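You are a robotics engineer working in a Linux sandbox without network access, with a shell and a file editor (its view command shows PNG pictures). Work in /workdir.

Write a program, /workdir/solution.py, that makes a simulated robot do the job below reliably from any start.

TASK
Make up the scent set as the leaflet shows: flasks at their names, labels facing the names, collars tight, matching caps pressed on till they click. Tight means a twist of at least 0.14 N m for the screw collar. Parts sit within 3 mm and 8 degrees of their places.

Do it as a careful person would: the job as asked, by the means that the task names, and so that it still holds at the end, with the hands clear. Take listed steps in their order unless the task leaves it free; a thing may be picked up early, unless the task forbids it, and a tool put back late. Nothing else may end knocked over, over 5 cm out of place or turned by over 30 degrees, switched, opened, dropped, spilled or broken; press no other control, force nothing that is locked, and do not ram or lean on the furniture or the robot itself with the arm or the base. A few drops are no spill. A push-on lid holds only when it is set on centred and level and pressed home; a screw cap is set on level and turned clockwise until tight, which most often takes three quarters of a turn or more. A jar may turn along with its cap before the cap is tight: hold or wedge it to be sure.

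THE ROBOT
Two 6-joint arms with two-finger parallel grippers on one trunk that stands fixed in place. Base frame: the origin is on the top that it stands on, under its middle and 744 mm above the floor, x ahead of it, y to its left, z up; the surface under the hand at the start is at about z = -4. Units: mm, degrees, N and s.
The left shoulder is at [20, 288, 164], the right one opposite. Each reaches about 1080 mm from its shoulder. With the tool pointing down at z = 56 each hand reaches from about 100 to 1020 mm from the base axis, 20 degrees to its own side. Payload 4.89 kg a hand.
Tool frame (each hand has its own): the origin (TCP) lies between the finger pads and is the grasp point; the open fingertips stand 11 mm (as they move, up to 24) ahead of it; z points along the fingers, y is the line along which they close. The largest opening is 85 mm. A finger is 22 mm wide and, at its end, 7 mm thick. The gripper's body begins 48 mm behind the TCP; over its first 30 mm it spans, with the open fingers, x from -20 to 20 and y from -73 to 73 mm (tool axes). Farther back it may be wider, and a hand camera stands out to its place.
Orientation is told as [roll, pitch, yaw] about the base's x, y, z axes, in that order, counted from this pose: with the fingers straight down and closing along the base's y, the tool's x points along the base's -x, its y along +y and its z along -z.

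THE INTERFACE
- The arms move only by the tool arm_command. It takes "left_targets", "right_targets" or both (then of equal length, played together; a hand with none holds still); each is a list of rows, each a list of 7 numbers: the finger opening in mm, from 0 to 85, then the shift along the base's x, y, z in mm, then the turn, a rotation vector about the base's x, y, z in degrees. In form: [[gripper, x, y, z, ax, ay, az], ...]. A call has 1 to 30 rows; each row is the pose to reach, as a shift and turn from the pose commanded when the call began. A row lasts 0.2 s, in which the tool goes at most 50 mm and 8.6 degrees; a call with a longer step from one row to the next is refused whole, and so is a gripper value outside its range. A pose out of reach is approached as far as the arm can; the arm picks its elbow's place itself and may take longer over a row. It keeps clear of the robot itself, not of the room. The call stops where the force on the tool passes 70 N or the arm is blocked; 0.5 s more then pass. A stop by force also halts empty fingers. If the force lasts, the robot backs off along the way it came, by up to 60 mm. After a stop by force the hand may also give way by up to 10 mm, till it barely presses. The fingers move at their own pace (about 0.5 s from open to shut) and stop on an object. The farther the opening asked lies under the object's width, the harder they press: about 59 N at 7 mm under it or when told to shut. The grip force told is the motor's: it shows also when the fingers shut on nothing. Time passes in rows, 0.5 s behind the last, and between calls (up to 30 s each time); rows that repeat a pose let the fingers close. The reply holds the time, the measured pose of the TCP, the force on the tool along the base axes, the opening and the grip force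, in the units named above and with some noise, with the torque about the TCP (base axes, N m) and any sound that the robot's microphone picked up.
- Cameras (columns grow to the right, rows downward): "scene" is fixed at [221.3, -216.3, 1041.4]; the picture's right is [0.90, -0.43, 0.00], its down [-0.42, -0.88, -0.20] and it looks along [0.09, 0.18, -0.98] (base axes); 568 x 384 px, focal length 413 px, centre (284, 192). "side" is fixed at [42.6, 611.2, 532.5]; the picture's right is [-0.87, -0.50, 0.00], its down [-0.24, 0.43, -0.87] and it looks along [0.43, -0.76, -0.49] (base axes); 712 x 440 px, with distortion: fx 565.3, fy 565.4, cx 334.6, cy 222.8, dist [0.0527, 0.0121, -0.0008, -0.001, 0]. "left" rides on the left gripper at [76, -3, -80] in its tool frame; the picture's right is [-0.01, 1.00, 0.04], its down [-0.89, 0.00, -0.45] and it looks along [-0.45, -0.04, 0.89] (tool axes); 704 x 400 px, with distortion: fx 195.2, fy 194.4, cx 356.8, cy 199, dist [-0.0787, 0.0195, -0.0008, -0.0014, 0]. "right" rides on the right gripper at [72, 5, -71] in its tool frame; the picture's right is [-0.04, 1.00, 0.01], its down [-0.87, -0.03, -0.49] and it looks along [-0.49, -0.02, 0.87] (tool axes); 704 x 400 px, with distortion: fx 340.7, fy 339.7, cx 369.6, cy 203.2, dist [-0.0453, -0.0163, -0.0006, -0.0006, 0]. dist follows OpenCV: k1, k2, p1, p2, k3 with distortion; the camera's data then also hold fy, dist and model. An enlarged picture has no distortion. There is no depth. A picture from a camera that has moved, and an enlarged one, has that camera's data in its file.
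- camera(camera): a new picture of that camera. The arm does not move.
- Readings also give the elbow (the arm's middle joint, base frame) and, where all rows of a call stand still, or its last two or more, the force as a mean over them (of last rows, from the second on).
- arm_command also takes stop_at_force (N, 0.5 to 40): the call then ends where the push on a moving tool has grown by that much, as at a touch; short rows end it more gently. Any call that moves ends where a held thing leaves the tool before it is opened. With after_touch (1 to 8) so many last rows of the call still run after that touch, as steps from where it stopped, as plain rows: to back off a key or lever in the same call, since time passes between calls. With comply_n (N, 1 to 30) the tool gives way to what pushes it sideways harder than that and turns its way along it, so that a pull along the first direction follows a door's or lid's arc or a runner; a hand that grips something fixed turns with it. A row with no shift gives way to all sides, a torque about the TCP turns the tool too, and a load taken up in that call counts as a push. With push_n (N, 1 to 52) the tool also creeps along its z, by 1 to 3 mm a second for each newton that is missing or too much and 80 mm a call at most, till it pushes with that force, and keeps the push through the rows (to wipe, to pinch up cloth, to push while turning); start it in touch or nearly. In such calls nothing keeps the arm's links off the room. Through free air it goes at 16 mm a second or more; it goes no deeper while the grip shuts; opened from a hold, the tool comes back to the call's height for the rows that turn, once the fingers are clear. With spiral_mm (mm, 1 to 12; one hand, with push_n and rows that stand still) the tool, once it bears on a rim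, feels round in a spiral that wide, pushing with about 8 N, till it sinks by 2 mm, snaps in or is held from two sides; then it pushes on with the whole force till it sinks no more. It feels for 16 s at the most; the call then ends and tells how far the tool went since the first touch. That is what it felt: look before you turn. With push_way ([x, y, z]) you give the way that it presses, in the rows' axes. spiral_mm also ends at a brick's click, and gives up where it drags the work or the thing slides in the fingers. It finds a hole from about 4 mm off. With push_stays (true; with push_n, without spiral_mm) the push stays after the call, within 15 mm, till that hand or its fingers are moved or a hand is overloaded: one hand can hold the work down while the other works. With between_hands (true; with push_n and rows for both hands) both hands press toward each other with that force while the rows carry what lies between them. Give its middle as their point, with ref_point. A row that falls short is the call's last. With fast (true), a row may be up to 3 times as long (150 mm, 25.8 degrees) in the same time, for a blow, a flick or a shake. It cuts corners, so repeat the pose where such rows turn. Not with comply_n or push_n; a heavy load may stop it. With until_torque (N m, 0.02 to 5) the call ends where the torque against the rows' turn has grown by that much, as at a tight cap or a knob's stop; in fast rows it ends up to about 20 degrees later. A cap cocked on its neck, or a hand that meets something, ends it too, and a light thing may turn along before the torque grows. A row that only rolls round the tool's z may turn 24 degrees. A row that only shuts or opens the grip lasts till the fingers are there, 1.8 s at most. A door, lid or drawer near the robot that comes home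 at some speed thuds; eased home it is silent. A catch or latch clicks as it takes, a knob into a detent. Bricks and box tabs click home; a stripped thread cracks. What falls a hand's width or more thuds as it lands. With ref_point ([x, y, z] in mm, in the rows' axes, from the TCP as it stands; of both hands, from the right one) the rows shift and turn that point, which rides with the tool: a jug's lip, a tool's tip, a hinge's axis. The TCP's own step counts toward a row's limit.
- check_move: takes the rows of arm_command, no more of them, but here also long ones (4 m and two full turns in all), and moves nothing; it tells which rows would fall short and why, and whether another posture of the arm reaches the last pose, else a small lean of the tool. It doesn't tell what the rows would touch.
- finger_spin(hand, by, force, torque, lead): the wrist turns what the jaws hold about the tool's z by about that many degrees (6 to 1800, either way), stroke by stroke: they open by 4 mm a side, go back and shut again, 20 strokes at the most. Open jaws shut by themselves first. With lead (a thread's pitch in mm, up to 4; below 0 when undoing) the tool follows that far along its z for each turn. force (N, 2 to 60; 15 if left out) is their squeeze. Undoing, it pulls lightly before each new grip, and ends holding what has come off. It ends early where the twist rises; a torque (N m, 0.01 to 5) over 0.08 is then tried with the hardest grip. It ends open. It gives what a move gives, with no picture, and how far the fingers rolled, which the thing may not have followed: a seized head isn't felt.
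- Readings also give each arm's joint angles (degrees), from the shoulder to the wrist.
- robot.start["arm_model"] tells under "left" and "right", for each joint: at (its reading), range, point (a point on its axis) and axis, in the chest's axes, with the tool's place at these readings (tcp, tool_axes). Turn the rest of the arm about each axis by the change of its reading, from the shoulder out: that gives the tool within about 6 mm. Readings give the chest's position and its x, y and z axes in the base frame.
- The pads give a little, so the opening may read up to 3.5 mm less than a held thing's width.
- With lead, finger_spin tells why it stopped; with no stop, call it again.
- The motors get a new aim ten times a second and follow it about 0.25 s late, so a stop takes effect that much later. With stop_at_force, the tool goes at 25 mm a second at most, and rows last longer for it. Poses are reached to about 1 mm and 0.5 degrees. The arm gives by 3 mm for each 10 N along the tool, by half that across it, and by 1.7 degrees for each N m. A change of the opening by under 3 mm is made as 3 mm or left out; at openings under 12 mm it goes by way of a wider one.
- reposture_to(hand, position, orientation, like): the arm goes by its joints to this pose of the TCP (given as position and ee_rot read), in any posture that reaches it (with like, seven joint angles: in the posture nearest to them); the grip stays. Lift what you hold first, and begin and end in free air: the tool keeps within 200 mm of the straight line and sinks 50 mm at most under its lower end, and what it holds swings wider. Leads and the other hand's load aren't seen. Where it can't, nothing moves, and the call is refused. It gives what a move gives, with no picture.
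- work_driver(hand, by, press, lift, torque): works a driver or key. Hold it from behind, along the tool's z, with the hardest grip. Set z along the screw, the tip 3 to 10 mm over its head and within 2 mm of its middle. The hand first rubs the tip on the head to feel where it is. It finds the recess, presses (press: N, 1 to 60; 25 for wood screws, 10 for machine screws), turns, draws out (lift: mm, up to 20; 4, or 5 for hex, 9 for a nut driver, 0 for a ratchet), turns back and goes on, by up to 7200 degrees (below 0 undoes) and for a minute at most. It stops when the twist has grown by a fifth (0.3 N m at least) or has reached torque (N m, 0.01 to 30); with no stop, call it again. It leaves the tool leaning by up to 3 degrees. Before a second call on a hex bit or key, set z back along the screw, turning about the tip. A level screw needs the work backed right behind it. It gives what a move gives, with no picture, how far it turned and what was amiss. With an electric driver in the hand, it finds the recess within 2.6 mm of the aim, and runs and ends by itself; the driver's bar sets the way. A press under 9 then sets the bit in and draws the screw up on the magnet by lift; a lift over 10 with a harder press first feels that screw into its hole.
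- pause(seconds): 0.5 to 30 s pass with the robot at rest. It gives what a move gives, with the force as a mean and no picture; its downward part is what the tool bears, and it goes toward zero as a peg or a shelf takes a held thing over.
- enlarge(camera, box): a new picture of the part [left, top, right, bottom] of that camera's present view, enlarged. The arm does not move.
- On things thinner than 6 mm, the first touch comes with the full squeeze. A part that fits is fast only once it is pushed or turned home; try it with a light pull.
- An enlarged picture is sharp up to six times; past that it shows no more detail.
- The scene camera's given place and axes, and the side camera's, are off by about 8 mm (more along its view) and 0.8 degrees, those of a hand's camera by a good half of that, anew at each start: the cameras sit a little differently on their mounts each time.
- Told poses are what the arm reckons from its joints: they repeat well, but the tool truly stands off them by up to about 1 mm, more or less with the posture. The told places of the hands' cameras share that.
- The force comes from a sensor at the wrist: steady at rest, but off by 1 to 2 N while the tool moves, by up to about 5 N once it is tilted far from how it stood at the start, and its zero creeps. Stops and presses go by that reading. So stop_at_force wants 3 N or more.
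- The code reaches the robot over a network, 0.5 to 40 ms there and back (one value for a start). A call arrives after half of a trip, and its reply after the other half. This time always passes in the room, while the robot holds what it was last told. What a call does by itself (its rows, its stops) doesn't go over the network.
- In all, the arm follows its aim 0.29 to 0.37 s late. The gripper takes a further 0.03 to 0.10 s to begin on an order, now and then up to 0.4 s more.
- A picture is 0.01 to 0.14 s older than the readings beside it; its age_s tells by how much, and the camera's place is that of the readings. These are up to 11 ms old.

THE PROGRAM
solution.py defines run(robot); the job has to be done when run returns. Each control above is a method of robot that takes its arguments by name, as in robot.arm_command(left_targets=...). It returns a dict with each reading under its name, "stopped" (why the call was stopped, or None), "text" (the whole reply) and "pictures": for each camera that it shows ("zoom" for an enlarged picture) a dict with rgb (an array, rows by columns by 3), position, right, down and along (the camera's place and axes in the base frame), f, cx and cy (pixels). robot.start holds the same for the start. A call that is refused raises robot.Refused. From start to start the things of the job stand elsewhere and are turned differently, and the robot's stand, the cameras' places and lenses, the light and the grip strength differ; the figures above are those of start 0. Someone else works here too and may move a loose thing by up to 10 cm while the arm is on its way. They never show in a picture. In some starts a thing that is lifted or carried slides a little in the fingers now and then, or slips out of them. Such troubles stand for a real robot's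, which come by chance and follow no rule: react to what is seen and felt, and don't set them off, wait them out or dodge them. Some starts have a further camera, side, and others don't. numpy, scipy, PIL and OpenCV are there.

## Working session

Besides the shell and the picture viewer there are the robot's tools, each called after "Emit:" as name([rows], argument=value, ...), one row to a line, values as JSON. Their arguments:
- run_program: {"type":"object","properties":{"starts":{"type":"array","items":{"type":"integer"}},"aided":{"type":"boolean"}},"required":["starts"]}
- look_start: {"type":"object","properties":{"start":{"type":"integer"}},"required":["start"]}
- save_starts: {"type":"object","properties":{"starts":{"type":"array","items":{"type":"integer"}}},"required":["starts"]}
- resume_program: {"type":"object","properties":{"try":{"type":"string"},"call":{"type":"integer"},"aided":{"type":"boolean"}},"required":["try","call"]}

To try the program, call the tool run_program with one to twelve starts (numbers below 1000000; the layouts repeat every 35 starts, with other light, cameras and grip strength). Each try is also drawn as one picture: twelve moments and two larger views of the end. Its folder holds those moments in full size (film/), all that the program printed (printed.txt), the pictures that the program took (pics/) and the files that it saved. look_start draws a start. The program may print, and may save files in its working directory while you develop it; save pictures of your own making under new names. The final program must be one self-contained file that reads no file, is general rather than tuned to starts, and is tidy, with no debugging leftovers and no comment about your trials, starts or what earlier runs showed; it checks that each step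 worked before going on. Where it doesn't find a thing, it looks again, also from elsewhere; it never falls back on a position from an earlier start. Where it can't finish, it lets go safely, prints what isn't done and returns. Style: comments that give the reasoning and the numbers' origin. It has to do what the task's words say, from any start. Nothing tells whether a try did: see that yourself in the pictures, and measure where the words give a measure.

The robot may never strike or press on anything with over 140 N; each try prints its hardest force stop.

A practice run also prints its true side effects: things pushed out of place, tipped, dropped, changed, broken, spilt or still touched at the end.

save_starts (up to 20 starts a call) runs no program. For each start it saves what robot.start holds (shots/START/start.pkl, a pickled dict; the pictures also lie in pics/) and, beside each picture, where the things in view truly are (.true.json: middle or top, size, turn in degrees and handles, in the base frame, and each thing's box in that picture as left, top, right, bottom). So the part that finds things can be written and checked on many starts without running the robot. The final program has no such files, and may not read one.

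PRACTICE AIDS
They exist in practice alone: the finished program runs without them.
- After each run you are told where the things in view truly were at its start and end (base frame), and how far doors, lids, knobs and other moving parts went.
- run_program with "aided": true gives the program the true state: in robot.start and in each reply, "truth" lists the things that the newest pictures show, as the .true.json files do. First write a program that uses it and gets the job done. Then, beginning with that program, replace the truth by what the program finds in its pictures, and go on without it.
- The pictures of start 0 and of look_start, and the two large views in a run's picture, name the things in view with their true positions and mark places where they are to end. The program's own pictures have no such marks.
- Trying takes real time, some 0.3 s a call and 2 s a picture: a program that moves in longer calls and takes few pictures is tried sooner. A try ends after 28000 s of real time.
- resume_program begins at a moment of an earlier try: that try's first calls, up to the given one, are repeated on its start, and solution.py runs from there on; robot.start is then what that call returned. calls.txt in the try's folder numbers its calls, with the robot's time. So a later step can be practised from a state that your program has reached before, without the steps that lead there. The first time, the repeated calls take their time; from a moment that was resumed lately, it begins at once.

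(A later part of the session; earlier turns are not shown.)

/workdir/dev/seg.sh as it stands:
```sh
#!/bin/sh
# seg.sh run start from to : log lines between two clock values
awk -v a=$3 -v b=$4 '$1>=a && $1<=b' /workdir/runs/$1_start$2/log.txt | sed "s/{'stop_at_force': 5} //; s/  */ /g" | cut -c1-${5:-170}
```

```bash
cd /workdir && cat src/c_arm.py src/d_parts.py src/f_grasp.py
```

```text
# ---------------------------------------------------------------- arms

ROW_MM, ROW_DEG, ROWS = 42.0, 7.5, 30  # a little inside the interface's limits
WRIST_RANGE = 165.0                    # joint 6 ends at 175 degrees
OVER_LEAFLET = 230.0                   # rising on from here, the hand passes over the leaflet
LIFT = 50.0                            # straight up from a grasp: this frees the longest part


class Arm:
    """One arm with its gripper and its camera."""

    def __init__(self, robot, side):
        self.robot, self.side = robot, side
        self.mirror = 1 if side == "left" else -1
        self.foot = np.array(robot.start["arm_model"][side]["point"][0], float)
        self.heard, self.trail = "", deque(maxlen=2 * ROWS)
        self.read(robot.start)
        self.aim, self.opening = self.tool, min(self.width, 85.0)
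        self.lens = robot.start["pictures"][side]
        self.mount = inverse(self.tool) @ camera_pose(self.lens)
        self.camera_lean = -np.degrees(np.arcsin(self.mount[0, 2]))
        self.camera_error = np.eye(4)
        self.white, self.table_saturation = np.ones(3, np.float32), 0.3
        # Parked straight ahead of its foot, its shoulder, which stands out sideways, is clear of
        # the tray. The other arm's wrist can pass under this one's; the camera is turned outward.
        self.parking = pose([520, self.mirror * 300, 420], tool_axes(-self.mirror * 90))
        self.other_hand = KDTree(self.hand(self.parking, 0) * [1, -1, 1])

    def read(self, reply):
        def value(name):
            return np.array(reply[f"{self.side}_{name}"], float)

        axes = Rotation.from_euler("xyz", value("ee_rot"), degrees=True).as_matrix()
        self.tool = pose(value("position"), axes @ TOOL_DOWN)
        self.force, self.width = value("force"), float(value("gripper_width"))
        self.heard += str(reply.get("heard") or "")
        return reply

    @property
    def position(self):
        return self.tool[:3, 3].copy()

    def radius(self, points):
        return length((points - self.foot)[..., :2])

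    def rows(self, steps):
        """Rows for these poses, with rotation vectors that run on past half a turn."""
        rows, last = [], np.zeros(3)
        for step in steps:
            vector = turn_vector(step[:3, :3] @ self.aim[:3, :3].T)
            last = min((vector + unit(vector) * 360 * turns for turns in (-1, 0, 1)),
                       key=lambda other: length(other - last))
            rows.append([self.opening, *(step[:3, 3] - self.aim[:3, 3]), *last])
        return np.array(rows).tolist()

    def play(self, steps, **options):
        """One call. Rows count from the commanded pose, which self.aim keeps track of."""
        reply = self.read(self.robot.arm_command(**{f"{self.side}_targets": self.rows(steps)},
                                                 **options))
        if "out of reach" in reply["text"]:
            reply["stopped"] = reply["stopped"] or "fell short of its aim"
        reached = np.argmin([np.abs(step - self.tool).sum() for step in steps])
        self.trail += [self.aim, *steps[:reached]]
        miss = self.position - steps[-1][:3, 3]
        twist = turn_vector(self.tool[:3, :3] @ steps[-1][:3, :3].T)
        if reply["stopped"]:
            share = 1.0
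        elif length(self.force) > 2.5:  # the arm gives way, its command does not
            share = 0.0
        else:  # friction leaves about 0.3 mm by chance; a lasting miss is an error of the aim
            share = 0.25 if length(miss) < 1.5 and length(twist) < 1 else 1.0
        self.aim = varied(steps[-1], [*(miss * share), *(twist * share), 0])
        return reply

    def grip(self, opening):
        opening = min(round(opening), 85)
        if opening != self.opening:
            self.opening = opening
            self.play([self.aim])

    def middle_axes(self, tool):
        """The tool's axes at this pose, but with joint 6 in the middle of its range.

        From the arm model: the wrist's centre lies 242 mm behind the TCP and 133 mm
        beside the arm's plane, and joint 6 reads zero when the tool's x lies in that plane.
        """
        wrist = (apply(tool, [0, 0, -242]) - self.foot)[:2]
        aside = np.degrees(np.arcsin(min(133 / length(wrist), 1)))
        across = level(heading_of(wrist) + self.mirror * aside + 90)
        z = tool[:3, 2]
        x = unit(np.cross(across, z))
        return np.column_stack([x, np.cross(z, x), z])

    def middle_yaw(self, tool):
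        return yaw_and_lean(self.middle_axes(tool))[0]

    def bulk(self, tool):
        """Points on the gripper's body, on the camera, and on the two wrist joints."""
        body = lathed((38, -80), (42, -150))[::4]
        camera = apply(self.mount, box_corners([-24, 24], [-24, 24], [-28, 3]))
        joint = lathed((45, -45), (45, 45))[::4] + apply(tool, [0, 0, -242])
        return np.vstack([apply(tool, body), apply(tool, camera),
                          joint, joint + self.middle_axes(tool)[:, 0] * 100])

    def hand(self, tool, opening):
        return np.vstack([apply(tool, np.vstack(finger_pieces(opening))), self.bulk(tool)])

    def wrist_angle(self, tool):
        return wrap(yaw_and_lean(tool)[0] - self.middle_yaw(tool))

    def line(self, start, end, count):
        """Places between two poses: straight, but bent round the foot, where the arm can't go."""
        places = np.linspace(start[:3, 3], end[:3, 3], count)
        out = (places - self.foot) * [1, 1, 0]
        least = np.linspace(*np.minimum(length(out[[0, -1]]), 300), count)
        return places + unit(out) * np.maximum(least - length(out), 0)[:, None]

    def leg(self, start, end):
        """Poses from start to end, a row apart, turning the way round that joint 6 allows."""
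        yaws = [self.middle_yaw(tool) + self.wrist_angle(tool) for tool in (start, end)]
        leans = [yaw_and_lean(tool)[1] for tool in (start, end)]
        sweep = abs(yaws[1] - yaws[0]) + length(leans[1] - leans[0])
        way = 20 * length(np.diff(self.line(start, end, 21), axis=0)).max()
        count = int(max(way / ROW_MM, sweep / ROW_DEG)) + 2
        steps = zip(self.line(start, end, count),
                    np.linspace(*yaws, count), np.linspace(*leans, count))
        return [pose(place, tool_axes(yaw, lean)) for place, yaw, lean in steps][1:]

    def legs(self, stations):
        return [self.leg(start, end) for start, end in zip([self.aim, *stations], stations)
                if not np.allclose(start, end)] or [[self.aim]]

    def can_follow(self, stations):
        """Ask the robot, which reckons with the fingers as they stand now. Also keep well off
        the other hand, which is parked as this one's mirror image."""
        if any(abs(self.wrist_angle(tool)) > WRIST_RANGE for tool in stations[2:]):
            return False
        legs = self.legs(stations)
        stride = sum(map(len, legs)) // (ROWS - len(legs)) + 1
        steps = [step for leg in legs for step in leg[::-stride][::-1]]
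        points = np.vstack([self.hand(step, 85) for step in steps])
        if self.other_hand.query(points)[0].min() < 55:  # the points lie up to 90 mm apart
            return False
        try:
            reply = self.robot.check_move(**{f"{self.side}_targets": self.rows(steps)})
        except self.robot.Refused:
            return False
        return f"{self.side} hand would fall short" not in reply

    def move(self, *stations):
        steps = [step for leg in self.legs(stations) for step in leg]
        for first in range(0, len(steps), ROWS):
            reply = self.play(steps[first:first + ROWS])
            if reply["stopped"]:
                raise Failed(f"the {self.side} arm {reply['stopped']}")

    def feel(self, *stations, pace):
        """Go on by pace mm a row till 5 N tell of a touch. Gives the height that is left."""
        steps = []
        for start, end in zip([self.aim, *stations], stations):
            count = int(length((end - start)[:3, 3]) / pace) + 2
            steps += [pose(place, end[:3, :3])
                      for place in np.linspace(start[:3, 3], end[:3, 3], count)[1:]]
        for first in range(0, len(steps), ROWS):
            if self.play(steps[first:first + ROWS], stop_at_force=5)["stopped"]:
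                break
        return self.position[2] - stations[-1][2, 3]

    def above(self, tool):
        """Where the way straight up from a pose ends. Near the foot the shoulder overhangs."""
        return shifted(tool, UP * np.interp(self.radius(tool[:3, 3]), [120, 170], [10, LIFT]))

    def climb(self, tool, height):
        """Two stations from a pose up to a height: straight up, then back along the tool.
        That takes a hand that leans in under the shoulder away from it."""
        free = shifted(tool, UP * max(min(height, self.above(tool)[2, 3]) - tool[2, 3], 0))
        return [free, shifted(free, tool[:3, 2] / tool[2, 2] * max(height - free[2, 3], 0))]

    def routes(self, target, height):
        """Two ways over this height: the direct one, and one that turns the hand far out."""
        up, down = self.climb(self.aim, height), self.climb(target, height)[::-1]
        far_out = pose([*self.parking[:2, 3], OVER_LEAFLET + 60], TOOL_DOWN)
        return [*up, *down, target], [*up, far_out, *down, target]

    def can_reach(self, target, height, *further):
        return any(self.can_follow([*route, *further]) for route in self.routes(target, height))

    def go(self, target, height, short=0):
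        """Go to the target, or stop this much higher on the way down to it."""
        direct, roundabout = self.routes(target, height)
        stations = direct if self.can_follow(direct) else roundabout
        if short:
            stations[-2:] = self.climb(target, target[2, 3] + short)[1:]
        self.move(*stations)

    def park(self):
        """An arm that the rest of the robot hems in first backs out the way it came."""
        for step in list(self.trail)[::-2]:
            if self.can_reach(self.parking, OVER_LEAFLET):
                break
            self.move(step)
        self.go(self.parking, OVER_LEAFLET)
        self.grip(0)

    def picture(self, points=None):
        """An enlarged, undistorted picture of these points, or of the whole view."""
        size = np.array(self.lens["rgb"].shape[1::-1])
        low, high = np.zeros(2), size
        if points is not None:
            seen = apply(inverse(self.tool @ self.mount @ self.camera_error), points)
            slope = seen[:, :2] / np.maximum(seen[:, 2:], 10)
            pixels = slope * self.lens["f"] + [self.lens["cx"], self.lens["cy"]]
            middle = np.clip((pixels.min(0) + pixels.max(0)) / 2, size / 12, size * 11 / 12)
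            half = np.maximum(np.ptp(pixels, axis=0) / 2, size / 12)  # sharp up to six times
            low, high = np.maximum(middle - half, 0), np.minimum(middle + half, size)
        reply = self.robot.enlarge(camera=self.side, box=[int(v) for v in (*low, *high)])
        return View(reply["pictures"]["zoom"], self)

    def viewpoint(self, point, heading, slant, distance, ahead=25):
        """The tool's pose from which the camera sees a point.

        The line of sight has this heading, leans by slant from the vertical and by ahead
        from the tool's z (the camera's own axis leans by 20 to 30 degrees).
        """
        axes = tool_axes(heading, level(heading - 90) * (slant - ahead))
        sight = axes @ turn([0, -ahead, 0])[:, 2]
        return pose(point - sight * distance - axes @ self.mount[:3, 3], axes)


# ---------------------------------------------------------------- the parts

# Sizes were measured in calibrated close views, for a tray with a pitch of 66.3 mm. The whole
# set scales with the tray; each thing's frame carries that scale.
# The tray's frame lies on its top amid the pockets, with the name tags toward -x.
POCKETS = [(1.5 - index) * 66.3 for index in range(4)]  # along the tray's y
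TRAY_HEIGHT, POCKET_DEPTH = 25.0, 15.7
TRAY = Shape([box_corners([-39.05, 31.75], [-136.5, 136.5], [-0.01, 0])],
             [rectangle((-35.7, -21.3), (y - 24.25, y + 24.25), 0.3) for y in POCKETS]
             + [rectangle((-17, 17), (y - 17, y + 17), 0) for y in POCKETS], spacing=3)
ROUND_POCKET = Shape([box_corners([-38, 38], [-38, 38], [0, 20])])  # what a close view takes in


def flask_shape():
    corner = ring(2.3, 0, 12)[:4] + [14, 14, 0]
    square = np.vstack([corner @ turn(UP * angle).T for angle in (0, 90, 180, 270)])
    body = np.vstack([square, square + UP * 54.5, square * 0.96 + UP * 55.7, ring(8.4, 57.3)])
    return Shape([body, lathed((8.2, 56), (8.2, 67.8))], [ring(6.15, 67.8)])


LABEL = box_corners([-16.3], range(-9, 10, 2), range(19, 51))  # on a flask's -x face
PUMP_HEAD = Shape([lathed((5.95, 58), (5.95, 80.7), (5.15, 81.7)),
                   lathed((8.7, 56.9), (8.7, 58.5))], [ring(5.15, 81.7)])
WHOLE_PUMP = Shape(PUMP_HEAD.pieces + [lathed((1.9, 0), (1.9, 41)),
                                       lathed((4.5, 40), (4.5, 57.5))], [ring(5.15, 81.7)])
COLLAR_SHAPE = Shape([lathed((12.7, 0), (12.7, 15.4), (10.7, 16.5)),
                      lathed((9.3, 15), (9.3, 20.7))],
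                     [ring(9.6, 0)[::-1], ring(12.7, 15.4), ring(6.6, 20.7)])
CAP_SHAPE = Shape([lathed((13.45, 0), (13.45, 27), (11.9, 29.2)), lathed((13.7, 0.9), (13.7, 3.9))],
                  [ring(10.4, 0)[::-1], ring(13.45, 27), ring(11.9, 29.2)])

# A part's frame has its origin at its lower end and z up its axis. Along that axis, heart is
# the middle of what shows best; the fingertips come down to tips, or from below up to heel.
# Counted from the pocket's floor, its lower end meets the work at entry, comes to rest at touch
# and is home at seat. sure is a score of identify() that it reaches and its look-alikes don't.
Kind = namedtuple("Kind", "name shape width top heart tips heel entry touch seat sure")
FLASK = Kind("flask", flask_shape(), 32.6, 67.9, 28.0, 29.0, 28.0, POCKET_DEPTH, 0.0, 0.0, 0.58)
PUMP = Kind("pump", WHOLE_PUMP, 11.9, 81.7, 62.0, 61.5, 54.5, 67.9, 11.5, 11.5, 0.56)
COLLAR = Kind("collar", COLLAR_SHAPE, 25.0, 20.7, 10.0, 3.5, 14.0, 93.2, 64.5, 58.4, 0.7)
CAP = Kind("cap", CAP_SHAPE, 26.9, 29.2, 14.5, 7.0, 20.0, 93.2, 75.3, 74.0, 0.68)
STEPS = FLASK, PUMP, COLLAR, CAP  # the leaflet's order


@cache
def stack_under(kind):
    """The parts that come before this one, put together, as one shape in the flask's frame."""
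    parts = STEPS[:STEPS.index(kind)]
    return Shape([piece + UP * part.seat for part in parts for piece in part.shape.pieces],
                 [loop + UP * part.seat for part in parts for loop in part.shape.loops])


# Hue, its play and the least saturation, once a picture is balanced on the tray's white top.
# A scent's tag, flask and cap share one colour.
SCENTS = "rose", "violet", "lime", "amber"
TINTS = {"rose": (340, 24, 0.2), "violet": (281, 22, 0.28), "lime": (98, 22, 0.36),
         "amber": (28, 17, 0.6), "gold": (42, 16, 0.5),
         "mat": (228, 28, 0.06), "table": (120, 50, 0.08)}


def ramp(excess, width):
    return np.clip(0.5 + excess / width, 0, 1)


def tinted(view, tint):
    """How well each pixel fits a tint, from 0 to 1."""
    hue, saturation, brightness = view.hsv
    if tint == "pale":
        ground = np.maximum(tinted(view, "mat"), tinted(view, "table"))
        light = ramp(brightness / np.median(brightness) - 0.8, 0.2)
        return ramp(0.25 - saturation, 0.1) * light * (1 - ground * ramp(saturation - 0.1, 0.04))
    middle, play, least = TINTS[tint]
    if tint == "lime":  # the table is green too, but duller
        least = max(least, view.arm.table_saturation + 0.13)
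    return ramp(play - np.abs(wrap(hue - middle)), 8) * ramp(saturation - least, least / 4)


def bare_ground(view):
    """A mask of the wide stretches of mat and of table in a view."""
    saturation = view.hsv[1]
    ground = np.zeros(saturation.shape, bool)
    for tint, most in (("mat", 0.35), ("table", view.arm.table_saturation + 0.13)):
        patches, _ = ndimage.label((tinted(view, tint) > 0.5) & (saturation < most))
        ground |= (np.bincount(patches.ravel())[patches] > ground.size / 100) & (patches > 0)
    return cv2.medianBlur(np.uint8(ground), 5)


# ---------------------------------------------------------------- choosing a grasp

SPARE = 7.0      # air between each open pad and the part
STEEPEST = 58.0  # leant any farther, the gripper's body would touch the table


def slant_of(tool, frame):
    """How far the tool will lean once the part that it holds is upright."""
    return angle_between(tool[:3, 2], -frame[:3, 2])


def span(kind, tool, frame):
    """The part's width along the closing line."""
    line = np.abs(tool[:3, 1] @ frame[:3, :2])
    return kind.width * (line.sum() if kind is FLASK else length(line))


def underfoot(arm, kind, frame):
    """The robot keeps its fingers 100 mm from the foot's axis. A part hardly farther off is
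    reached only with the fingers spread round the foot, and with a shallow grasp."""
    return arm.radius(apply(frame, UP * kind.heart)) < 120


def opening_for(arm, kind, tool, frame):
    return 85 if underfoot(arm, kind, frame) else span(kind, tool, frame) + 2 * SPARE


def likeness(tool, other):
    """1 where two grasps have the fingertips at the same places, 2 where they also lean alike,
    3 where the camera is on the same side as well."""
    _, closing, leaning = (tool[:3, :3] * other[:3, :3]).sum(0)
    if length((tool - other)[:3, 3]) > 20 or abs(closing) < 0.85:
        return 0
    return 1 if leaning < 0.9 else 2 if closing < 0 else 3


def awkwardness(kind, tool, frame):
    """A cost for closing off the level, or off square to a flask's faces."""
    excess = span(kind, tool, frame) - kind.width * length(frame[:3, 0])
    return 10 * abs(tool[2, 1]) + 0.7 * excess


def grasps(kind, frame, shallow=False):
    """Tool poses that pinch the part across its axis, closing along a line that is about level."""
    axes, ground = rigid(frame)[:3, :3], lowest(kind.shape, frame)
    lines = np.array([axes @ level(yaw) for yaw in range(0, 360, 9 if shallow else 18)])
    slopes = np.abs(lines[:, 2])
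    lines = lines[slopes < slopes.min() + (0.1 if kind is PUMP else 0.35)]
    tools = []
    for y, lean in itertools.product(lines, (0, 15, -15, 30, -30, 44, -44, 57, -57)):
        upward = unit(UP - y * y[2])
        z = turn(y * lean) @ -upward
        x, way = np.cross(y, z), axes.T @ z
        # The 22 mm wide fingertip is set so that its leading corner ends at the given height
        # on the part, and its lowest corner no less than 2.5 mm over the ground.
        corner = 11 * length(way[:2])
        height = kind.tips + corner if way[2] < 0.08 else kind.heel - corner
        tip = apply(frame, [*(0 if shallow else 11) * way[:2], height])
        least = ground + 2.5 + 11 * abs(x[2]) + (kind.width / 2 + 8) * abs(y[2])
        tip += upward * max(least - tip[2], 0) / upward[2]
        tools.append(pose(tip - z * tip_ahead(kind.width), np.column_stack([x, y, z])))
    return tools


class Room:
    """Free space: a point is free where some view sees bare mat or table through it."""

    def __init__(self, views, floor, kind, frame):
        self.floor, self.kind, self.maps = floor, kind, []
        for view in views:
            rim = int(5 * view.pixels_per_mm(frame[:3, 3])) // 2 * 2 + 3
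            part = cv2.dilate(view.silhouette(kind.shape, frame), np.ones((rim, rim)))
            free = np.uint8((bare_ground(view) | part) * view.unblocked())
            inside, outside = (cv2.distanceTransform(mask, cv2.DIST_L2, 3)
                               for mask in (free, 1 - free))
            self.maps.append((view, np.pad((inside - outside)[1:-1, 1:-1], 1,
                                           constant_values=-1e5)))

    def clearance(self, points):
        return np.max([headroom(self.floor, points)]
                      + [view.sample(gaps, view.project(points)) / view.pixels_per_mm(points)
                         for view, gaps in self.maps], axis=0)

    def costs(self, arm, tools, frame):
        """For each pose of the hand, open round the part at this frame, how deep it comes into
        what may be occupied. Above 14 or so it touches what is there."""
        points = np.array([arm.hand(tool, opening_for(arm, self.kind, tool, frame))
                           for tool in tools])
        bulk = np.s_[:, len(np.vstack(finger_pieces(0))):]  # only the fingers may come low
        gaps, over_mat = self.clearance(points), points[bulk][..., 2] - self.floor[2, 3]
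        gaps[bulk] = np.minimum(gaps[bulk], over_mat)
        depths = np.clip(8 - gaps, 0, 40)
        return (depths ** 3).sum(1) ** (1 / 3) / 2 + 100 * (over_mat.min(1) < 3)


def headroom(floor, points):
    """How far points are above all things. Baskets and finished flasks are 105 to 115 mm tall;
    the leaflet rises behind the mat, leaning back, to 240 mm."""
    x, _, z = np.moveaxis(apply(inverse(floor), points), -1, 0)
    return np.minimum(z - 115, np.maximum(z - 245, 210 + 0.35 * z - x))
```

```bash
cd /workdir && cat src/g_bench.py; cat dev/hooks.py; ls runs/036_start168 runs/036_start168/film
```

```text
# ---------------------------------------------------------------- looking about

# A part's frame, whether it is known which way round the part goes, and the room about it.
Found = namedtuple("Found", "frame facing room")


class Bench:
    """Both arms, and what is known of the place where they work."""

    def __init__(self, robot):
        self.left, self.right = Arm(robot, "left"), Arm(robot, "right")
        self.arm = None                 # the one at work; the other is parked
        self.tray = pose([285, 0, 30])  # only where the search for it begins
        self.trays = {}                 # the arms' reckonings differ by a millimetre or so
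        self.scents = SCENTS            # pocket by pocket, once the name tags are read
        self.fitted = []                # (kind, pocket) of what is in the tray
        self.overviews, self.ruled_out = [], []

    @property
    def scale(self):
        return length(self.tray[:3, 0])

    @property
    def floor(self):
        """A frame on the mat under the tray."""
        return self.tray @ pose(-UP * TRAY_HEIGHT)

    @property
    def cruising(self):
        """The TCP's height at which the fingertips pass over everything on the table."""
        return self.floor[2, 3] + 150

    def place_of(self, pocket, height):
        return self.tray @ pose([0, POCKETS[pocket], height - POCKET_DEPTH])

    def contents(self, but=None):
        """The (shape, frame) pairs of what is in the tray, but for one pocket if that is given."""
        return [(kind.shape, self.place_of(pocket, kind.seat))
                for kind, pocket in self.fitted if pocket != but]

    def use(self, arm):
        if self.arm is not arm:
            if self.arm:
                self.arm.park()
            self.arm, self.tray = arm, self.trays.get(arm, self.tray)
            self.overviews = []

    def look_from(self, tool):
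        arm = self.arm
        arm.grip(85)
        if headroom(self.floor, arm.bulk(tool)).min() < 5 or not arm.can_reach(tool, self.cruising):
            return False
        try:
            arm.go(tool, self.cruising)
        except Failed as trouble:
            print(f"Looking about: {trouble}")
            return False
        return True

    def overview(self, x, y):
        """A picture from straight above this place, or from as near to that as the arm gets."""
        for farther in (0, 40, -40, 80):
            below = np.array([x + farther, y, 0])
            if self.look_from(self.arm.viewpoint(below, 0, 0, 340, self.arm.camera_lean - 5)):
                return self.arm.picture(box_corners([40, 540], [y - 400, y + 400], [0]))
        return None

    def search_tray(self, height_play):
        """Find the tray, first where it was last seen. Gives the overview that shows it."""
        for x, y in (self.tray[:2, 3], (280, -150), (280, 150), (350, 0), (220, 0)):
            if not (view := self.overview(x - 15, y)):
                continue
            guesses = [pose([x, y + aside, self.tray[2, 3]], turn(UP * yaw) * self.scale)
                       for aside in (-160, 0, 160) for yaw in range(-39, 40, 3)]
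            support, tray = match_tray(view, guesses, 110, [8, 8, height_play, 0, 0, 3, 0])
            if support > 0.45:
                self.tray = tray
                return view
        raise Failed("the tray was not found")

    def calibrate(self):
        """View the tray with the wrist turned, leant and at several distances."""
        arm = self.arm
        for _ in range(3):
            overview = self.search_tray(height_play=15)
            middle, sightings = arm.middle_yaw(pose(self.tray[:3, 3], TOOL_DOWN)), []
            for wrist, aside, slant, distance, ahead in (
                    (25, 0, 0, 310, 22), (70, -50, 42, 240, 15), (130, 30, 15, 250, 28),
                    (-15, 50, 25, 230, 25), (-65, -30, 8, 240, 28), (-120, 0, 35, 300, 18)):
                point, heading = apply(self.tray, [-10, aside, 0]), middle + arm.mirror * wrist
                if not any(self.look_from(arm.viewpoint(point, heading, lean, distance, ahead))
                           for lean in (slant, (slant + ahead) / 2, ahead)):
                    continue
                view = arm.picture(apply(self.tray, TRAY.points * 1.1))
                support, seen = match_tray(view, [self.tray], 30, [5, 5, 10, 1, 1, 3, 0])
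                if support > 0.75:
                    sightings.append(view.edges(TRAY, seen, 0.8))
            if len(sightings) < 4:
                continue
            miss, tray = solve_camera(arm, sightings, self.tray)
            if miss < 0.4:
                self.tray = self.trays[arm] = tray
                views = [edges.view for edges in sightings]
                bare = apply(tray, box_corners([24], range(-120, 121, 10), [0]))
                white = median_colour(views, bare)
                arm.white = white / white.mean()
                arm.table_saturation = np.median(overview.hsv[1][tinted(overview, "table") > 0.5])
                self.scents = read_tags(views, tray)
                return
        raise Failed(f"the {arm.side} camera's views of the tray do not agree")

    def survey(self, offset):
        """Look over the working arm's side of the mat; offset shifts the viewpoints."""
        self.search_tray(height_play=0)
        tour = (-50, 60), (-50, 200), (-50, 340), (150, 340), (150, 200), (150, 60)
        places = [apply(self.floor, [x + offset / 2, self.arm.mirror * (y - offset), 0])
                  for x, y in tour]
        self.overviews = [view for x, y, _ in places if (view := self.overview(x, y))]
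        self.ruled_out = []
        if len(self.overviews) < 2:
            raise Failed("the arm can't get over the mat to look")

    def candidates(self, kind, tint):
        """Where the overviews may show such a part, likeliest first."""
        def weighed(score, point):
            x, y, _ = apply(inverse(self.floor), point)
            on_tray = abs(x) < 45 and abs(y) < 145
            nearest = 90 if kind is PUMP else -150  # the rack is along the mat's far edge
            usual = nearest < x < 215 and y * self.arm.mirror > -10 and not on_tray
            return score if usual else score / 3, point

        if kind is PUMP:
            places = [weighed(*place) for place in standing_pumps(self.overviews, self.floor)]
            places += fallen_pumps(self.overviews, self.floor)
        else:
            places = [weighed(*place) for place in blobs(self.overviews, kind, tint, self.floor)]
        known = self.ruled_out + [self.place_of(pocket, 0)[:3, 3] for _, pocket in self.fitted]
        return [point for _, point in ranked(places)
                if all(length((point - other)[:2]) > 20 for other in known)]

    def viewpoints(self, point, headings):
        """Visit places that see the point from well apart, in the order of these headings."""
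        used = []
        for apart, heading in itertools.product((85, 55, 25), headings):
            if all(abs(wrap(heading - other)) > apart for other in used):
                if any(self.look_from(self.arm.viewpoint(point, heading, slant, 245, ahead))
                       for slant, ahead in ((33, 28), (33, 10), (46, 10))):
                    used.append(heading)
                    yield

    def examine(self, kind, tint, point):
        """Close views of a candidate. Gives None if it isn't such a part."""
        room = Room(self.overviews, self.floor, kind, pose(point - UP * kind.heart))
        middle = self.arm.middle_yaw(pose(point, TOOL_DOWN))

        def merit(heading):  # a free line of sight, and little turning of the wrist
            sight = point + np.outer([50, 80, 110], UP - 0.65 * level(heading))
            return min(room.clearance(sight).min(), 15) - abs(wrap(heading - middle)) / 20

        headings = sorted(range(0, 360, 30), key=merit, reverse=True)
        reach = 60 if kind in (FLASK, PUMP) else 40
        close, wide, found = [], [], None
        for _ in itertools.islice(self.viewpoints(point, headings), 4):
            close.append(self.arm.picture(point + box_corners(*[(-reach, reach)] * 2, [-20, 20]))
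                         .behind(self.contents()))
            wide.append(self.arm.picture(point + box_corners(*[(-150, 150)] * 2, [0])))
            if len(close) < 2:
                continue
            score, frame = identify(close, kind, tint, point, self.floor)
            if score >= kind.sure:
                frame = straightened(kind, frame)
                facing = labelled(close, frame) if kind is FLASK else frame
                found = Found(frame if facing is None else facing, facing is not None,
                              Room(self.overviews + wide, self.floor, kind, frame))
                if facing is not None or frame[2, 2] < 0.7:
                    break
            elif score < kind.sure - 0.12 or len(close) > 2:  # a near miss gets a third view
                break
        return found

    def leads(self, kind, tint, last_seen):
        """Places to look for a part; where they run out, look again and from elsewhere."""
        looks = [(0, 5), (90, 7)]  # a survey's offset, and how many of its candidates count
        for offset, count in [(None, 2)] * bool(self.overviews) + looks:
            if offset is not None:
                self.survey(offset)
            if last_seen is not None:
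                yield apply(last_seen, UP * kind.heart)
                last_seen = None
            yield from self.candidates(kind, tint)[:count]

    def find(self, kind, tint, last_seen):
        for point in self.leads(kind, tint, last_seen):
            self.ruled_out.append(point)
            found = self.examine(kind, tint, point)
            if found and length((apply(found.frame, UP * kind.heart) - point)[:2]) > 30:
                # It is at the edge of these views, and may be cut off.
                found = self.examine(kind, tint, apply(found.frame, UP * kind.heart)) or found
            if found:
                return found
        raise BeyondArm(f"the {self.arm.side} arm finds no {kind.name}")




# ======== development hooks
import pickle, time, traceback, sys
LOG=open('log.txt','w');T0=time.time();CLOCK=[0];NC=[0]
def print(*a):
    LOG.write('%4d %4d '%(CLOCK[0],NC[0])+' '.join(str(x) for x in a)+'\n');LOG.flush()
np.set_printoptions(suppress=True,precision=1,linewidth=200,floatmode='fixed')
NV=[0];TRUTH=[None];J=[None]
_vi=View.__init__
def _view_init(self,picture,arm):
    _vi(self,picture,arm);self.n=NV[0];NV[0]+=1
    tag=[f.name for f in traceback.extract_stack() if f.name not in('g','picture','picture_of','_view_init','<listcomp>')][-2:]
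    j=J[0]
    pickle.dump(dict(pic={k:v for k,v in picture.items() if k!='rgb'},tag=tag[-1],tags=tag,truth=TRUTH[0],tray=j.tray,held=j.held,fitted=[(k.name,p) for k,p in j.fitted],arm={k:getattr(arm,k) for k in('side','tool','width','camera_error','white','mount','table_saturation')}),open('v%03d.pkl'%self.n,'wb'))
View.__init__=_view_init
def extra(r):
    return {k:(v[:90] if k=='stopped' else v) for k,v in r.items() if not k.startswith(('stopped in','head pan','left_','right_','chest','left joints','right joints','clock')) and k not in('text','pictures','truth') and v is not None}
class Spy:
    def __init__(s,r): s._r=r
    def __getattr__(s,n):
        f=getattr(s._r,n)
        if n in('start','Refused'):return f
        def g(**k):
            NC[0]+=1;r=f(**k);CLOCK[0]=r.get('clock',CLOCK[0])
            if r.get('truth'): TRUTH[0]=r['truth']
            if n in('arm_command','finger_spin'):
                a='left' if 'left_targets' in k or k.get('hand')=='left' else 'right';e=extra(r)
                if 'changed by as' in str(e.get('stopped')):e['stopped']='touch'
                if e or 'push_n' in k: print('   >',{x:y for x,y in k.items() if 'targets' not in x},r[a+'_position'],'F',r[a+'_force'],'w',r[a+'_gripper_width'],e)
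            return r
        return g
def spy(owner,name,fmt):
    f=owner[name] if isinstance(owner,dict) else getattr(owner,name)
    def g(*a,**k):
        r=f(*a,**k)
        try:
            m=fmt(r,*a,**k)
            if m is not None: print(' ',*([] if name.startswith('fit') else [name]),*m)
        except Exception as e: print('spy',name,repr(e))
        return r
    if isinstance(owner,dict): owner[name]=g
    else: setattr(owner,name,g)
def fs(f): return 'None' if f is None else '%s h%.1f t%.1f'%(f[:3,3],heading_of(f[:3,0]),angle_between(f[:3,2],UP))
def ts(t): return '%s y%.0f l%.0f'%(t[:3,3],yaw_and_lean(t)[0],length(yaw_and_lean(t)[1]))
def df(a,b,ax=np.eye(3)):
    r=ax.T@turn_vector(rigid(b)[:3,:3]@rigid(a)[:3,:3].T);s=100*(length(b[:3,0])/length(a[:3,0])-1)
    return 'd%s'%(ax.T@(b[:3,3]-a[:3,3]))+(' r%s'%r if length(r)>.1 else '')+(' s%.1f'%s if abs(s)>.05 else '')
G=globals()
def _fitlog(r,views,shape,frame,spread,*a,**k):
    c=sys._getframe(2).f_code.co_name
    if c in('identify','judge','match_tray','fit_nearby'):return
    if c=='locate':
        c=sys._getframe(2).f_locals['name']
        if r[0]>.85 and length((r[1]-frame)[:3,3])<1.2:return
    return (c,'v%d'%views[0].n,'%.2f'%r[0],df(frame,r[1],J[0].arm.tool[:3,:3] if c in('pick','see_in_hand') else np.eye(3)))
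spy(G,'fit',_fitlog);spy(G,'fit_nearby',_fitlog)
spy(G,'match_tray',lambda r,v,*a:(v.n,fs(r[1]),'%.2f'%r[0]) if r[0]<.85 else None)
spy(G,'solve_camera',lambda r,arm,s,t:(arm.side,len(s),fs(r[1]),'s %.4f miss %.2f'%(length(r[1][:3,0]),r[0])))
spy(G,'identify',lambda r,V,k,t,p,s:(k.name,t,[v.n for v in V],p,'%.2f'%r[0],fs(r[1])))
spy(Job,'plan',lambda r,j,k,p,f,facing,room,tried:(ts(r[0]),'cost %.1f'%room.costs(j.arm,[r[0]],f)[0],'span %.0f'%span(k,r[0],f),'->',ts(r[1]),r[2]))
spy(Job,'pick',lambda r,j,k,f,g:('w',j.arm.width,'held',j.held[:3,3]))
spy(Job,'finish',lambda r,j,k,p:('=====',k.name,p,True,'real %d'%(time.time()-T0)))
def _feel(r,a,*s,**k):
    fr=sys._getframe(2)
    if fr.f_code.co_name=='insert':
        L=fr.f_locals;return (L['kind'].name,'try',L['attempt'],'gap %.1f'%(r-3),'MISS' if r-3>2.8 else '')
spy(Arm,'feel',_feel)
def _play(r,a,steps,**k):
    if sys._getframe(2).f_code.co_name=='press': return (a.position,a.force)
spy(Arm,'play',_play)
spy(Job,'inspect',lambda r,j,k,p:(apply(inverse(j.place_of(p,k.seat)),r[:3,3]),))
_ji=Job.__init__
def _job_init(self,robot):
    for side in('left','right'):
        if side not in robot.start['pictures']: robot.start['pictures'][side]=robot.camera(camera=side)['pictures'][side]
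    _ji(self,robot);J[0]=self
Job.__init__=_job_init
def verdict(robot):
    j=J[0];T=robot.camera(camera='scene').get('truth')
    if not T:return
    T=T['things'] if isinstance(T,dict) else T
    bad=[];C=dict(rose='pink',violet='purple',lime='green',amber='orange');worst=0
    for p,sc in enumerate(j.scents):
        for k,n in zip(STEPS,(sc+' flask','spray pump','screw collar',C[sc]+' flask cap')):
            want=j.place_of(p,k.seat+k.top/2)[:3,3]
            c=[t for t in T if t['name']==n]
            if not c: bad.append((n,'unseen'));continue
            t=min(c,key=lambda t:length(t['centre']-want));e=t['centre']-want;worst=max(worst,abs(e).max())
            if abs(e).max()>2.5 or t['tilt']>3 or k is FLASK and abs(wrap(t['yaw']+90-heading_of(j.tray[:3,0])))>5: bad.append((n,p,e.round().tolist(),t['tilt']))
    print('VERDICT','OK' if not bad else bad,'worst %.1f'%worst,'tray moved',df(j.trays[j.arm],j.tray))
_run=run
def run(robot):
    try:_run(Spy(robot));verdict(robot)
    except Exception: print(traceback.format_exc())
runs/036_start168:
calls.txt
film
film.png
log.txt
pics
printed.txt
solution.py
v000.pkl
v001.pkl
v002.pkl
v003.pkl
v004.pkl
v005.pkl
v006.pkl
v007.pkl
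v008.pkl
v009.pkl
v010.pkl
v011.pkl
v012.pkl
v013.pkl
v014.pkl
v015.pkl
v016.pkl
v017.pkl
v018.pkl
v019.pkl
v020.pkl
v021.pkl
v022.pkl
v023.pkl
v024.pkl
v025.pkl
v026.pkl
v027.pkl
v028.pkl
v029.pkl
v030.pkl
v031.pkl
v032.pkl
v033.pkl
v034.pkl
v035.pkl
v036.pkl
v037.pkl
v038.pkl
v039.pkl
v040.pkl
v041.pkl
v042.pkl
v043.pkl
v044.pkl
v045.pkl
v046.pkl
v047.pkl
v048.pkl
v049.pkl
v050.pkl
v051.pkl
v052.pkl
v053.pkl
v054.pkl
v055.pkl
v056.pkl
v057.pkl
v058.pkl
v059.pkl
v060.pkl
v061.pkl
v062.pkl
v063.pkl
v064.pkl
v065.pkl
v066.pkl
v067.pkl
v068.pkl
v069.pkl
v070.pkl
v071.pkl
v072.pkl
v073.pkl
v074.pkl
v075.pkl
v076.pkl
v077.pkl
v078.pkl
v079.pkl
v080.pkl
v081.pkl
v082.pkl
v083.pkl
v084.pkl
v085.pkl
v086.pkl
v087.pkl
v088.pkl
v089.pkl
v090.pkl
v091.pkl
v092.pkl
v093.pkl
v094.pkl
v095.pkl
v096.pkl
v097.pkl
v098.pkl
v099.pkl
v100.pkl
v101.pkl
v102.pkl
v103.pkl
v104.pkl
v105.pkl
v106.pkl
v107.pkl
v108.pkl
v109.pkl
v110.pkl
v111.pkl
v112.pkl
v113.pkl
v114.pkl
v115.pkl
v116.pkl
v117.pkl
v118.pkl
v119.pkl
v120.pkl
v121.pkl
v122.pkl
v123.pkl
v124.pkl
v125.pkl
v126.pkl
v127.pkl
v128.pkl
v129.pkl
v130.pkl
v131.pkl
v132.pkl
v133.pkl
v134.pkl
v135.pkl
v136.pkl
v137.pkl
v138.pkl
v139.pkl
v140.pkl
v141.pkl
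v142.pkl
v143.pkl
v144.pkl
v145.pkl
v146.pkl
v147.pkl
v148.pkl
v149.pkl
v150.pkl
v151.pkl
v152.pkl
v153.pkl
v154.pkl
v155.pkl
v156.pkl
v157.pkl
v158.pkl
v159.pkl
v160.pkl
v161.pkl
v162.pkl
v163.pkl
v164.pkl
v165.pkl
v166.pkl
v167.pkl
v168.pkl
v169.pkl
v170.pkl
v171.pkl
v172.pkl
v173.pkl
v174.pkl
v175.pkl
v176.pkl
v177.pkl
v178.pkl
v179.pkl
v180.pkl
v181.pkl
v182.pkl
v183.pkl
v184.pkl
v185.pkl
v186.pkl
v187.pkl
v188.pkl
v189.pkl
v190.pkl
v191.pkl
v192.pkl
v193.pkl
v194.pkl
v195.pkl
v196.pkl
v197.pkl
v198.pkl
v199.pkl
v200.pkl
v201.pkl
v202.pkl
v203.pkl
v204.pkl
v205.pkl
v206.pkl
v207.pkl
v208.pkl
v209.pkl
v210.pkl
v211.pkl
v212.pkl
v213.pkl
v214.pkl
v215.pkl
v216.pkl
v217.pkl
v218.pkl
v219.pkl
v220.pkl
v221.pkl
v222.pkl
v223.pkl
v224.pkl
v225.pkl
v226.pkl
v227.pkl
v228.pkl
v229.pkl
v230.pkl
v231.pkl
v232.pkl
v233.pkl
v234.pkl
v235.pkl
v236.pkl
v237.pkl
v238.pkl
v239.pkl
v240.pkl
v241.pkl
v242.pkl
v243.pkl
v244.pkl
v245.pkl
v246.pkl
v247.pkl
v248.pkl
v249.pkl
v250.pkl
v251.pkl
v252.pkl
v253.pkl
v254.pkl
v255.pkl
v256.pkl
v257.pkl
v258.pkl
v259.pkl
v260.pkl
v261.pkl
v262.pkl
v263.pkl
v264.pkl
v265.pkl
v266.pkl
v267.pkl
v268.pkl
v269.pkl
v270.pkl
v271.pkl
v272.pkl
v273.pkl
v274.pkl

runs/036_start168/film:
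00_0s.png
01_41s.png
02_89s.png
03_130s.png
04_208s.png
05_302s.png
06_468s.png
07_648s.png
08_801s.png
09_935s.png
10_1150s.png
11_1250s.png
```

View /workdir/runs/036_start168/film.png

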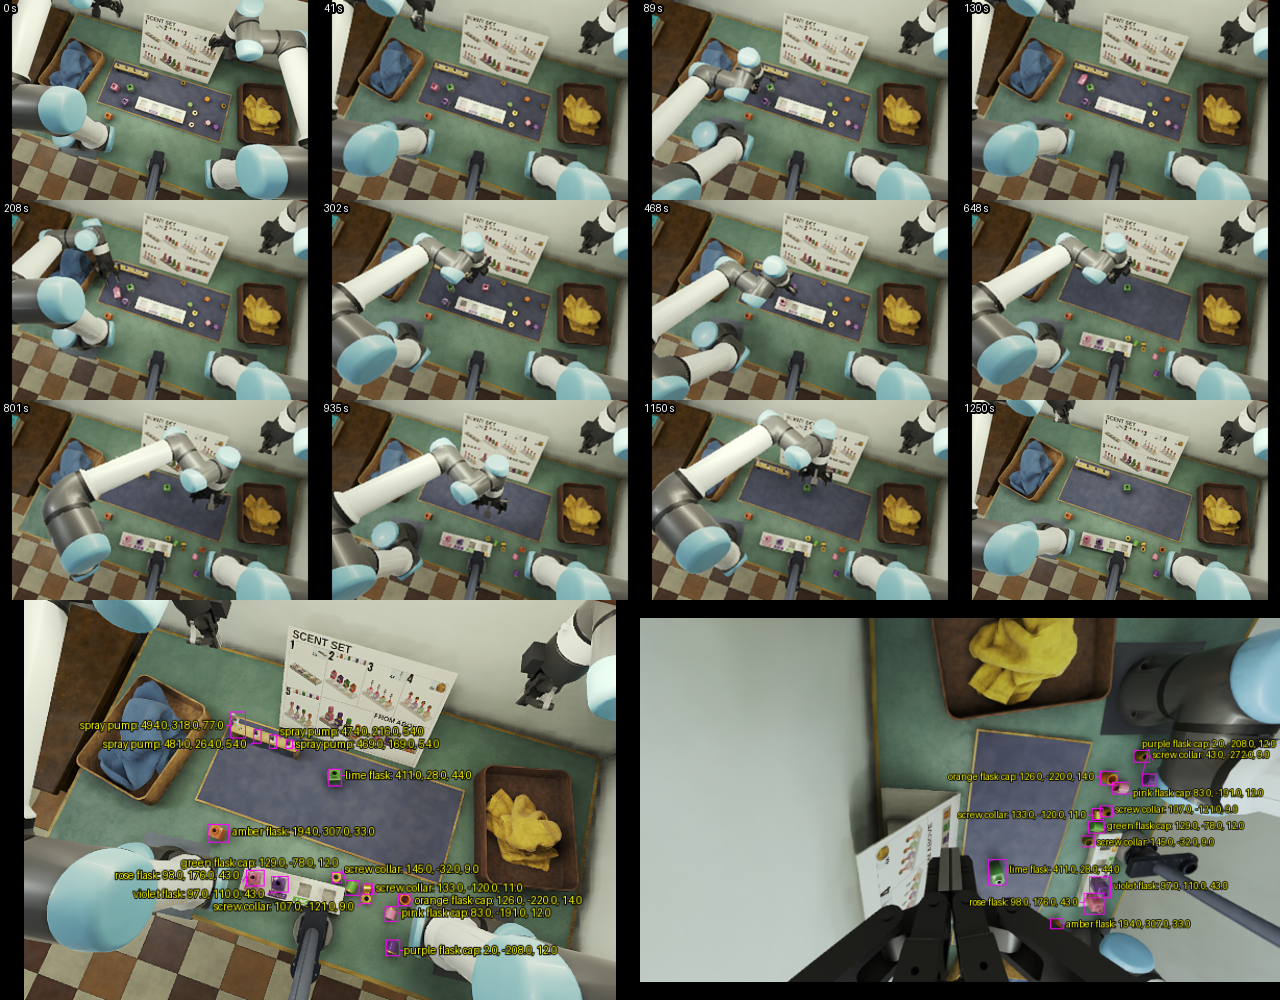

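```bash
cd /workdir && dev/seg.sh 036 168 100 720 190
```

```text
 102 116 plan [356.5 313.1 61.5] y75 l0 cost 0.0 span 33 -> [302.2 138.6 118.2] y174 l0 True
 118 124 pick v28 0.96 d[ 0.2 -0.3 0.0]
 118 124 pick w 33.3 held [-0.3 0.2 51.5]
 120 125 > {} [351.9, 298.3, 191.8] F [0.2, 1.1, -0.3] w 43.6 {'heard': 'thud'}
 122 126 rose flask: DEV DROP at [351.7 298.2 191.7]
 150 171 identify flask rose [36, 38] [356.5 313.1 38.1] 0.77 [384.9 292.0 27.4] h-104.2 t91.5
 162 181 identify flask rose [40, 42] [412.0 285.1 26.7] 0.80 [385.2 292.4 25.2] h75.0 t88.2
 168 186 plan [424.1 282.1 37.9] y-15 l0 cost 1.0 span 33 -> [341.2 302.1 37.8] y25 l2 False
 172 190 flask v44 0.83 d[-0.4 -0.6 0.0] r[-0.0 -0.0 0.5]
 178 193 pick v45 0.78 d[-0.4 0.4 -0.0]
 178 193 pick w 33.3 held [39.7 0.3 12.9]
 187 197 > [341.7, 302.1, 38.6] F [-0.6, 0.1, 0.7] w 33.3 {'stopped': 'touch'}
 197 210 identify flask rose [46, 48] [330.6 297.1 27.0] 0.81 [305.3 284.5 26.1] h115.7 t89.6
 202 215 plan [352.5 307.4 36.2] y25 l44 cost 2.7 span 33 -> [387.2 89.5 62.4] y85 l46 False
 208 219 flask v50 0.79 d[ 0.1 -0.1 0.0] r[-0.0 0.0 -0.6]
 215 221 rose flask: the fingers, 0 mm apart, don't hold the flask
 247 266 identify flask rose [58, 60] [330.5 296.6 26.3] 0.22 [306.6 319.2 39.4] h179.7 t89.2
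 259 276 identify flask rose [62, 64] [291.8 350.4 44.9] 0.78 [272.3 342.5 25.3] h123.1 t88.9
 265 281 plan [316.3 371.0 35.4] y33 l44 cost 6.0 span 33 -> [410.5 45.6 62.6] y-86 l45 False
 270 285 flask v66 0.78 d[-0.0 0.0 0.0] r[-0.0 -0.0 -0.6]
 277 288 pick v67 0.71 d[-0.0 -0.1 -0.0]
 277 288 pick w 33.3 held [30.4 0.0 43.7]
 291 293 > [410.6, 45.7, 63.3] F [1.4, -1.6, -0.4] w 33.3 {'stopped': 'touch'}
 302 306 identify flask rose [68, 70] [411.3 36.4 38.8] 0.87 [411.2 37.1 10.3] h4.8 t0.3
 306 310 plan [411.3 37.2 61.6] y5 l0 cost 0.0 span 33 -> [301.8 138.6 118.2] y174 l0 True
 318 317 pick v73 0.87 d[-0.1 -0.6 0.0]
 318 317 pick w 33.3 held [-0.3 0.5 51.6]
 326 321 see_in_hand v74 0.92 d[-0.1 -0.8 0.5] r[ 0.5 -0.1 0.0]
 331 323 > [302.0, 138.4, 71.7] F [-0.4, 0.3, 0.9] w 33.3 {'stopped': 'touch'}
 331 323 feel flask try 0 gap 0.4 
 341 330 see_fitted v75 0.92 d[0.7 0.0 0.0] r[0.0 0.0 1.4]
 341 330 inspect [0.6 0.1 0.0]
 341 330 finish ===== flask 0 True real 409
 349 340 identify flask violet [76, 78] [289.8 235.8 44.9] 0.80 [289.6 236.8 10.2] h63.2 t0.8
 355 345 identify flask violet [76, 78, 80] [289.8 235.8 44.9] 0.80 [289.4 235.2 9.8] h63.6 t0.5
 363 349 plan [289.5 235.4 61.2] y-26 l0 cost 0.0 span 33 -> [294.7 72.6 118.2] y-6 l0 True
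 376 356 pick v83 0.92 d[-0.6 0.4 0.0]
 376 356 pick w 33.3 held [-0.7 0.7 51.7]
 378 357 > {} [291.5, 154.6, 191.8] F [-0.1, 0.4, -0.1] w 43.9 {'heard': 'thud'}
 380 358 violet flask: DEV DROP at [291.5 154.6 191.7]
 408 403 identify flask violet [91, 93] [289.5 235.4 37.8] 0.72 [299.0 254.9 27.5] h153.4 t91.7
 426 413 identify flask violet [95, 97] [311.5 279.9 26.6] 0.73 [298.7 254.3 28.3] h153.9 t92.1
 432 418 plan [321.9 301.2 36.4] y64 l44 cost 0.0 span 33 -> [397.9 98.2 62.0] y85 l48 False
 440 422 flask v99 0.70 d[ 0.1 -0.3 0.0] r[-0.0 0.0 0.5]
 447 425 pick v100 0.88 d[ 0.1 -0.1 0.1]
 447 425 pick w 33.3 held [32.5 -0.0 41.9]
 459 429 > [398.2, 98.1, 63.1] F [-1.3, 1.0, 1.0] w 33.3 {'stopped': 'touch'}
 471 442 identify flask violet [101, 103] [399.0 107.5 38.9] 0.85 [399.4 109.3 10.2] h-5.2 t0.4
 476 446 plan [399.2 109.3 61.5] y-5 l0 cost 0.0 span 33 -> [294.4 72.7 118.2] y-6 l0 True
 487 453 pick v106 0.93 d[ 0.1 0.3 -0.0]
 487 453 pick w 33.3 held [ 0.2 0.5 51.4]
 489 456 see_in_hand v107 0.91 d[-0.5 -0.3 0.1] r[-0.0 -1.0 -0.0]
 495 458 > [295.6, 72.0, 71.5] F [-0.3, 0.5, 0.5] w 33.3 {'stopped': 'touch'}
 495 458 feel flask try 0 gap 0.7 
 500 465 see_fitted v108 0.89 d[0.3 0.1 0.0] r[0.0 0.0 0.3]
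 500 465 inspect [0.3 0.2 0.0]
 500 465 finish ===== flask 1 True real 597
 505 475 identify flask lime [109, 111] [371.5 226.7 44.9] 0.78 [370.5 226.4 9.8] h28.9 t0.5
 512 479 plan [370.3 226.6 61.2] y29 l0 cost 0.0 span 33 -> [287.0 6.9 118.2] y-6 l0 True
 515 483 flask v113 0.85 d[-0.4 0.0 0.0] r[ 0.0 -0.0 0.7]
 521 486 pick v114 0.89 d[-0.2 -0.3 0.0]
 521 486 pick w 33.3 held [-0.5 0.1 51.9]
 523 487 > {} [341.9, 153.0, 192.5] F [0.0, 0.9, 0.3] w 43.9 {'heard': 'thud'}
 525 488 lime flask: DEV DROP at [341.9 153.1 192.1]
 552 533 identify flask lime [122, 124] [370.3 226.6 37.8] 0.37 [388.0 236.7 45.5] h70.8 t87.6
 566 543 identify flask lime [126, 128] [412.4 229.9 16.9] 0.70 [401.6 236.0 26.8] h71.8 t91.0
 576 550 plan [412.5 232.6 37.5] y-18 l15 cost 0.0 span 33 -> [363.7 289.1 37.4] y-78 l16 False
 588 557 pick v131 0.83 d[-1.2 0.5 0.3]
 588 557 pick w 33.3 held [12.9 0.6 8.4]
 592 559 > {} [362.6, 294.5, 107.5] F [0.0, 0.3, -1.0] w 33.3 {'heard': 'thud, thud'}
 598 561 > [364.0, 288.7, 38.9] F [0.6, 0.3, 0.1] w 33.3 {'stopped': 'touch'}
 609 574 identify flask lime [132, 134] [368.1 271.2 27.5] 0.75 [361.4 300.3 26.2] h11.7 t89.8
 615 582 plan [371.9 248.9 36.3] y-78 l44 cost 5.5 span 33 -> [407.6 36.4 62.4] y-78 l46 False
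 626 589 pick v137 0.82 d[-0.2 0.3 -0.2]
 626 589 pick w 33.3 held [31.2 0.1 43.8]
 637 593 > [407.8, 36.1, 65.7] F [0.8, -1.3, -0.9] w 33.3 {'stopped': 'touch'}
 648 606 identify flask lime [138, 140] [410.0 26.7 40.8] 0.77 [410.0 27.6 10.2] h13.1 t0.4
 654 610 plan [409.9 27.7 61.6] y-77 l0 cost 1.4 span 33 -> [287.0 7.1 118.2] y-6 l0 True
 664 617 pick v143 0.92 d[ 0.1 -0.1 0.0]
 664 617 pick w 33.3 held [ 0.3 0.4 51.3]
 668 620 see_in_hand v144 0.91 d[-0.6 -0.4 -0.3] r[ 0.0 -1.1 0.0]
 668 620 tray v144 0.03 d[0.6 0.3 0.0] r[ 0.0 0.0 -0.4]
 668 620 lime flask: the tray is no longer where it was
 678 624 > [410.7, 27.6, 61.6] F [-0.1, 0.8, 1.1] w 33.3 {'stopped': 'touch'}
 691 636 match_tray 145 [212.7 119.6 34.9] h-7.3 t0.0 0.18
 693 640 match_tray 146 [211.0 99.0 34.9] h-7.3 t0.0 0.20
 696 644 match_tray 147 [212.0 127.9 34.9] h-7.4 t0.0 0.20
 698 648 match_tray 148 [229.3 204.7 34.9] h-10.0 t0.0 0.12
 700 652 match_tray 149 [106.1 75.2 34.9] h-6.8 t0.0 0.22
 700 652 lime flask: the tray was not found
 712 662 match_tray 150 [212.4 119.2 34.9] h-7.3 t0.0 0.21
 714 666 match_tray 151 [211.3 102.4 34.9] h-7.4 t0.0 0.20
 717 670 match_tray 152 [212.6 133.5 34.9] h-7.4 t0.0 0.20
 719 674 match_tray 153 [237.3 269.6 34.9] h-7.4 t0.0 0.28
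```

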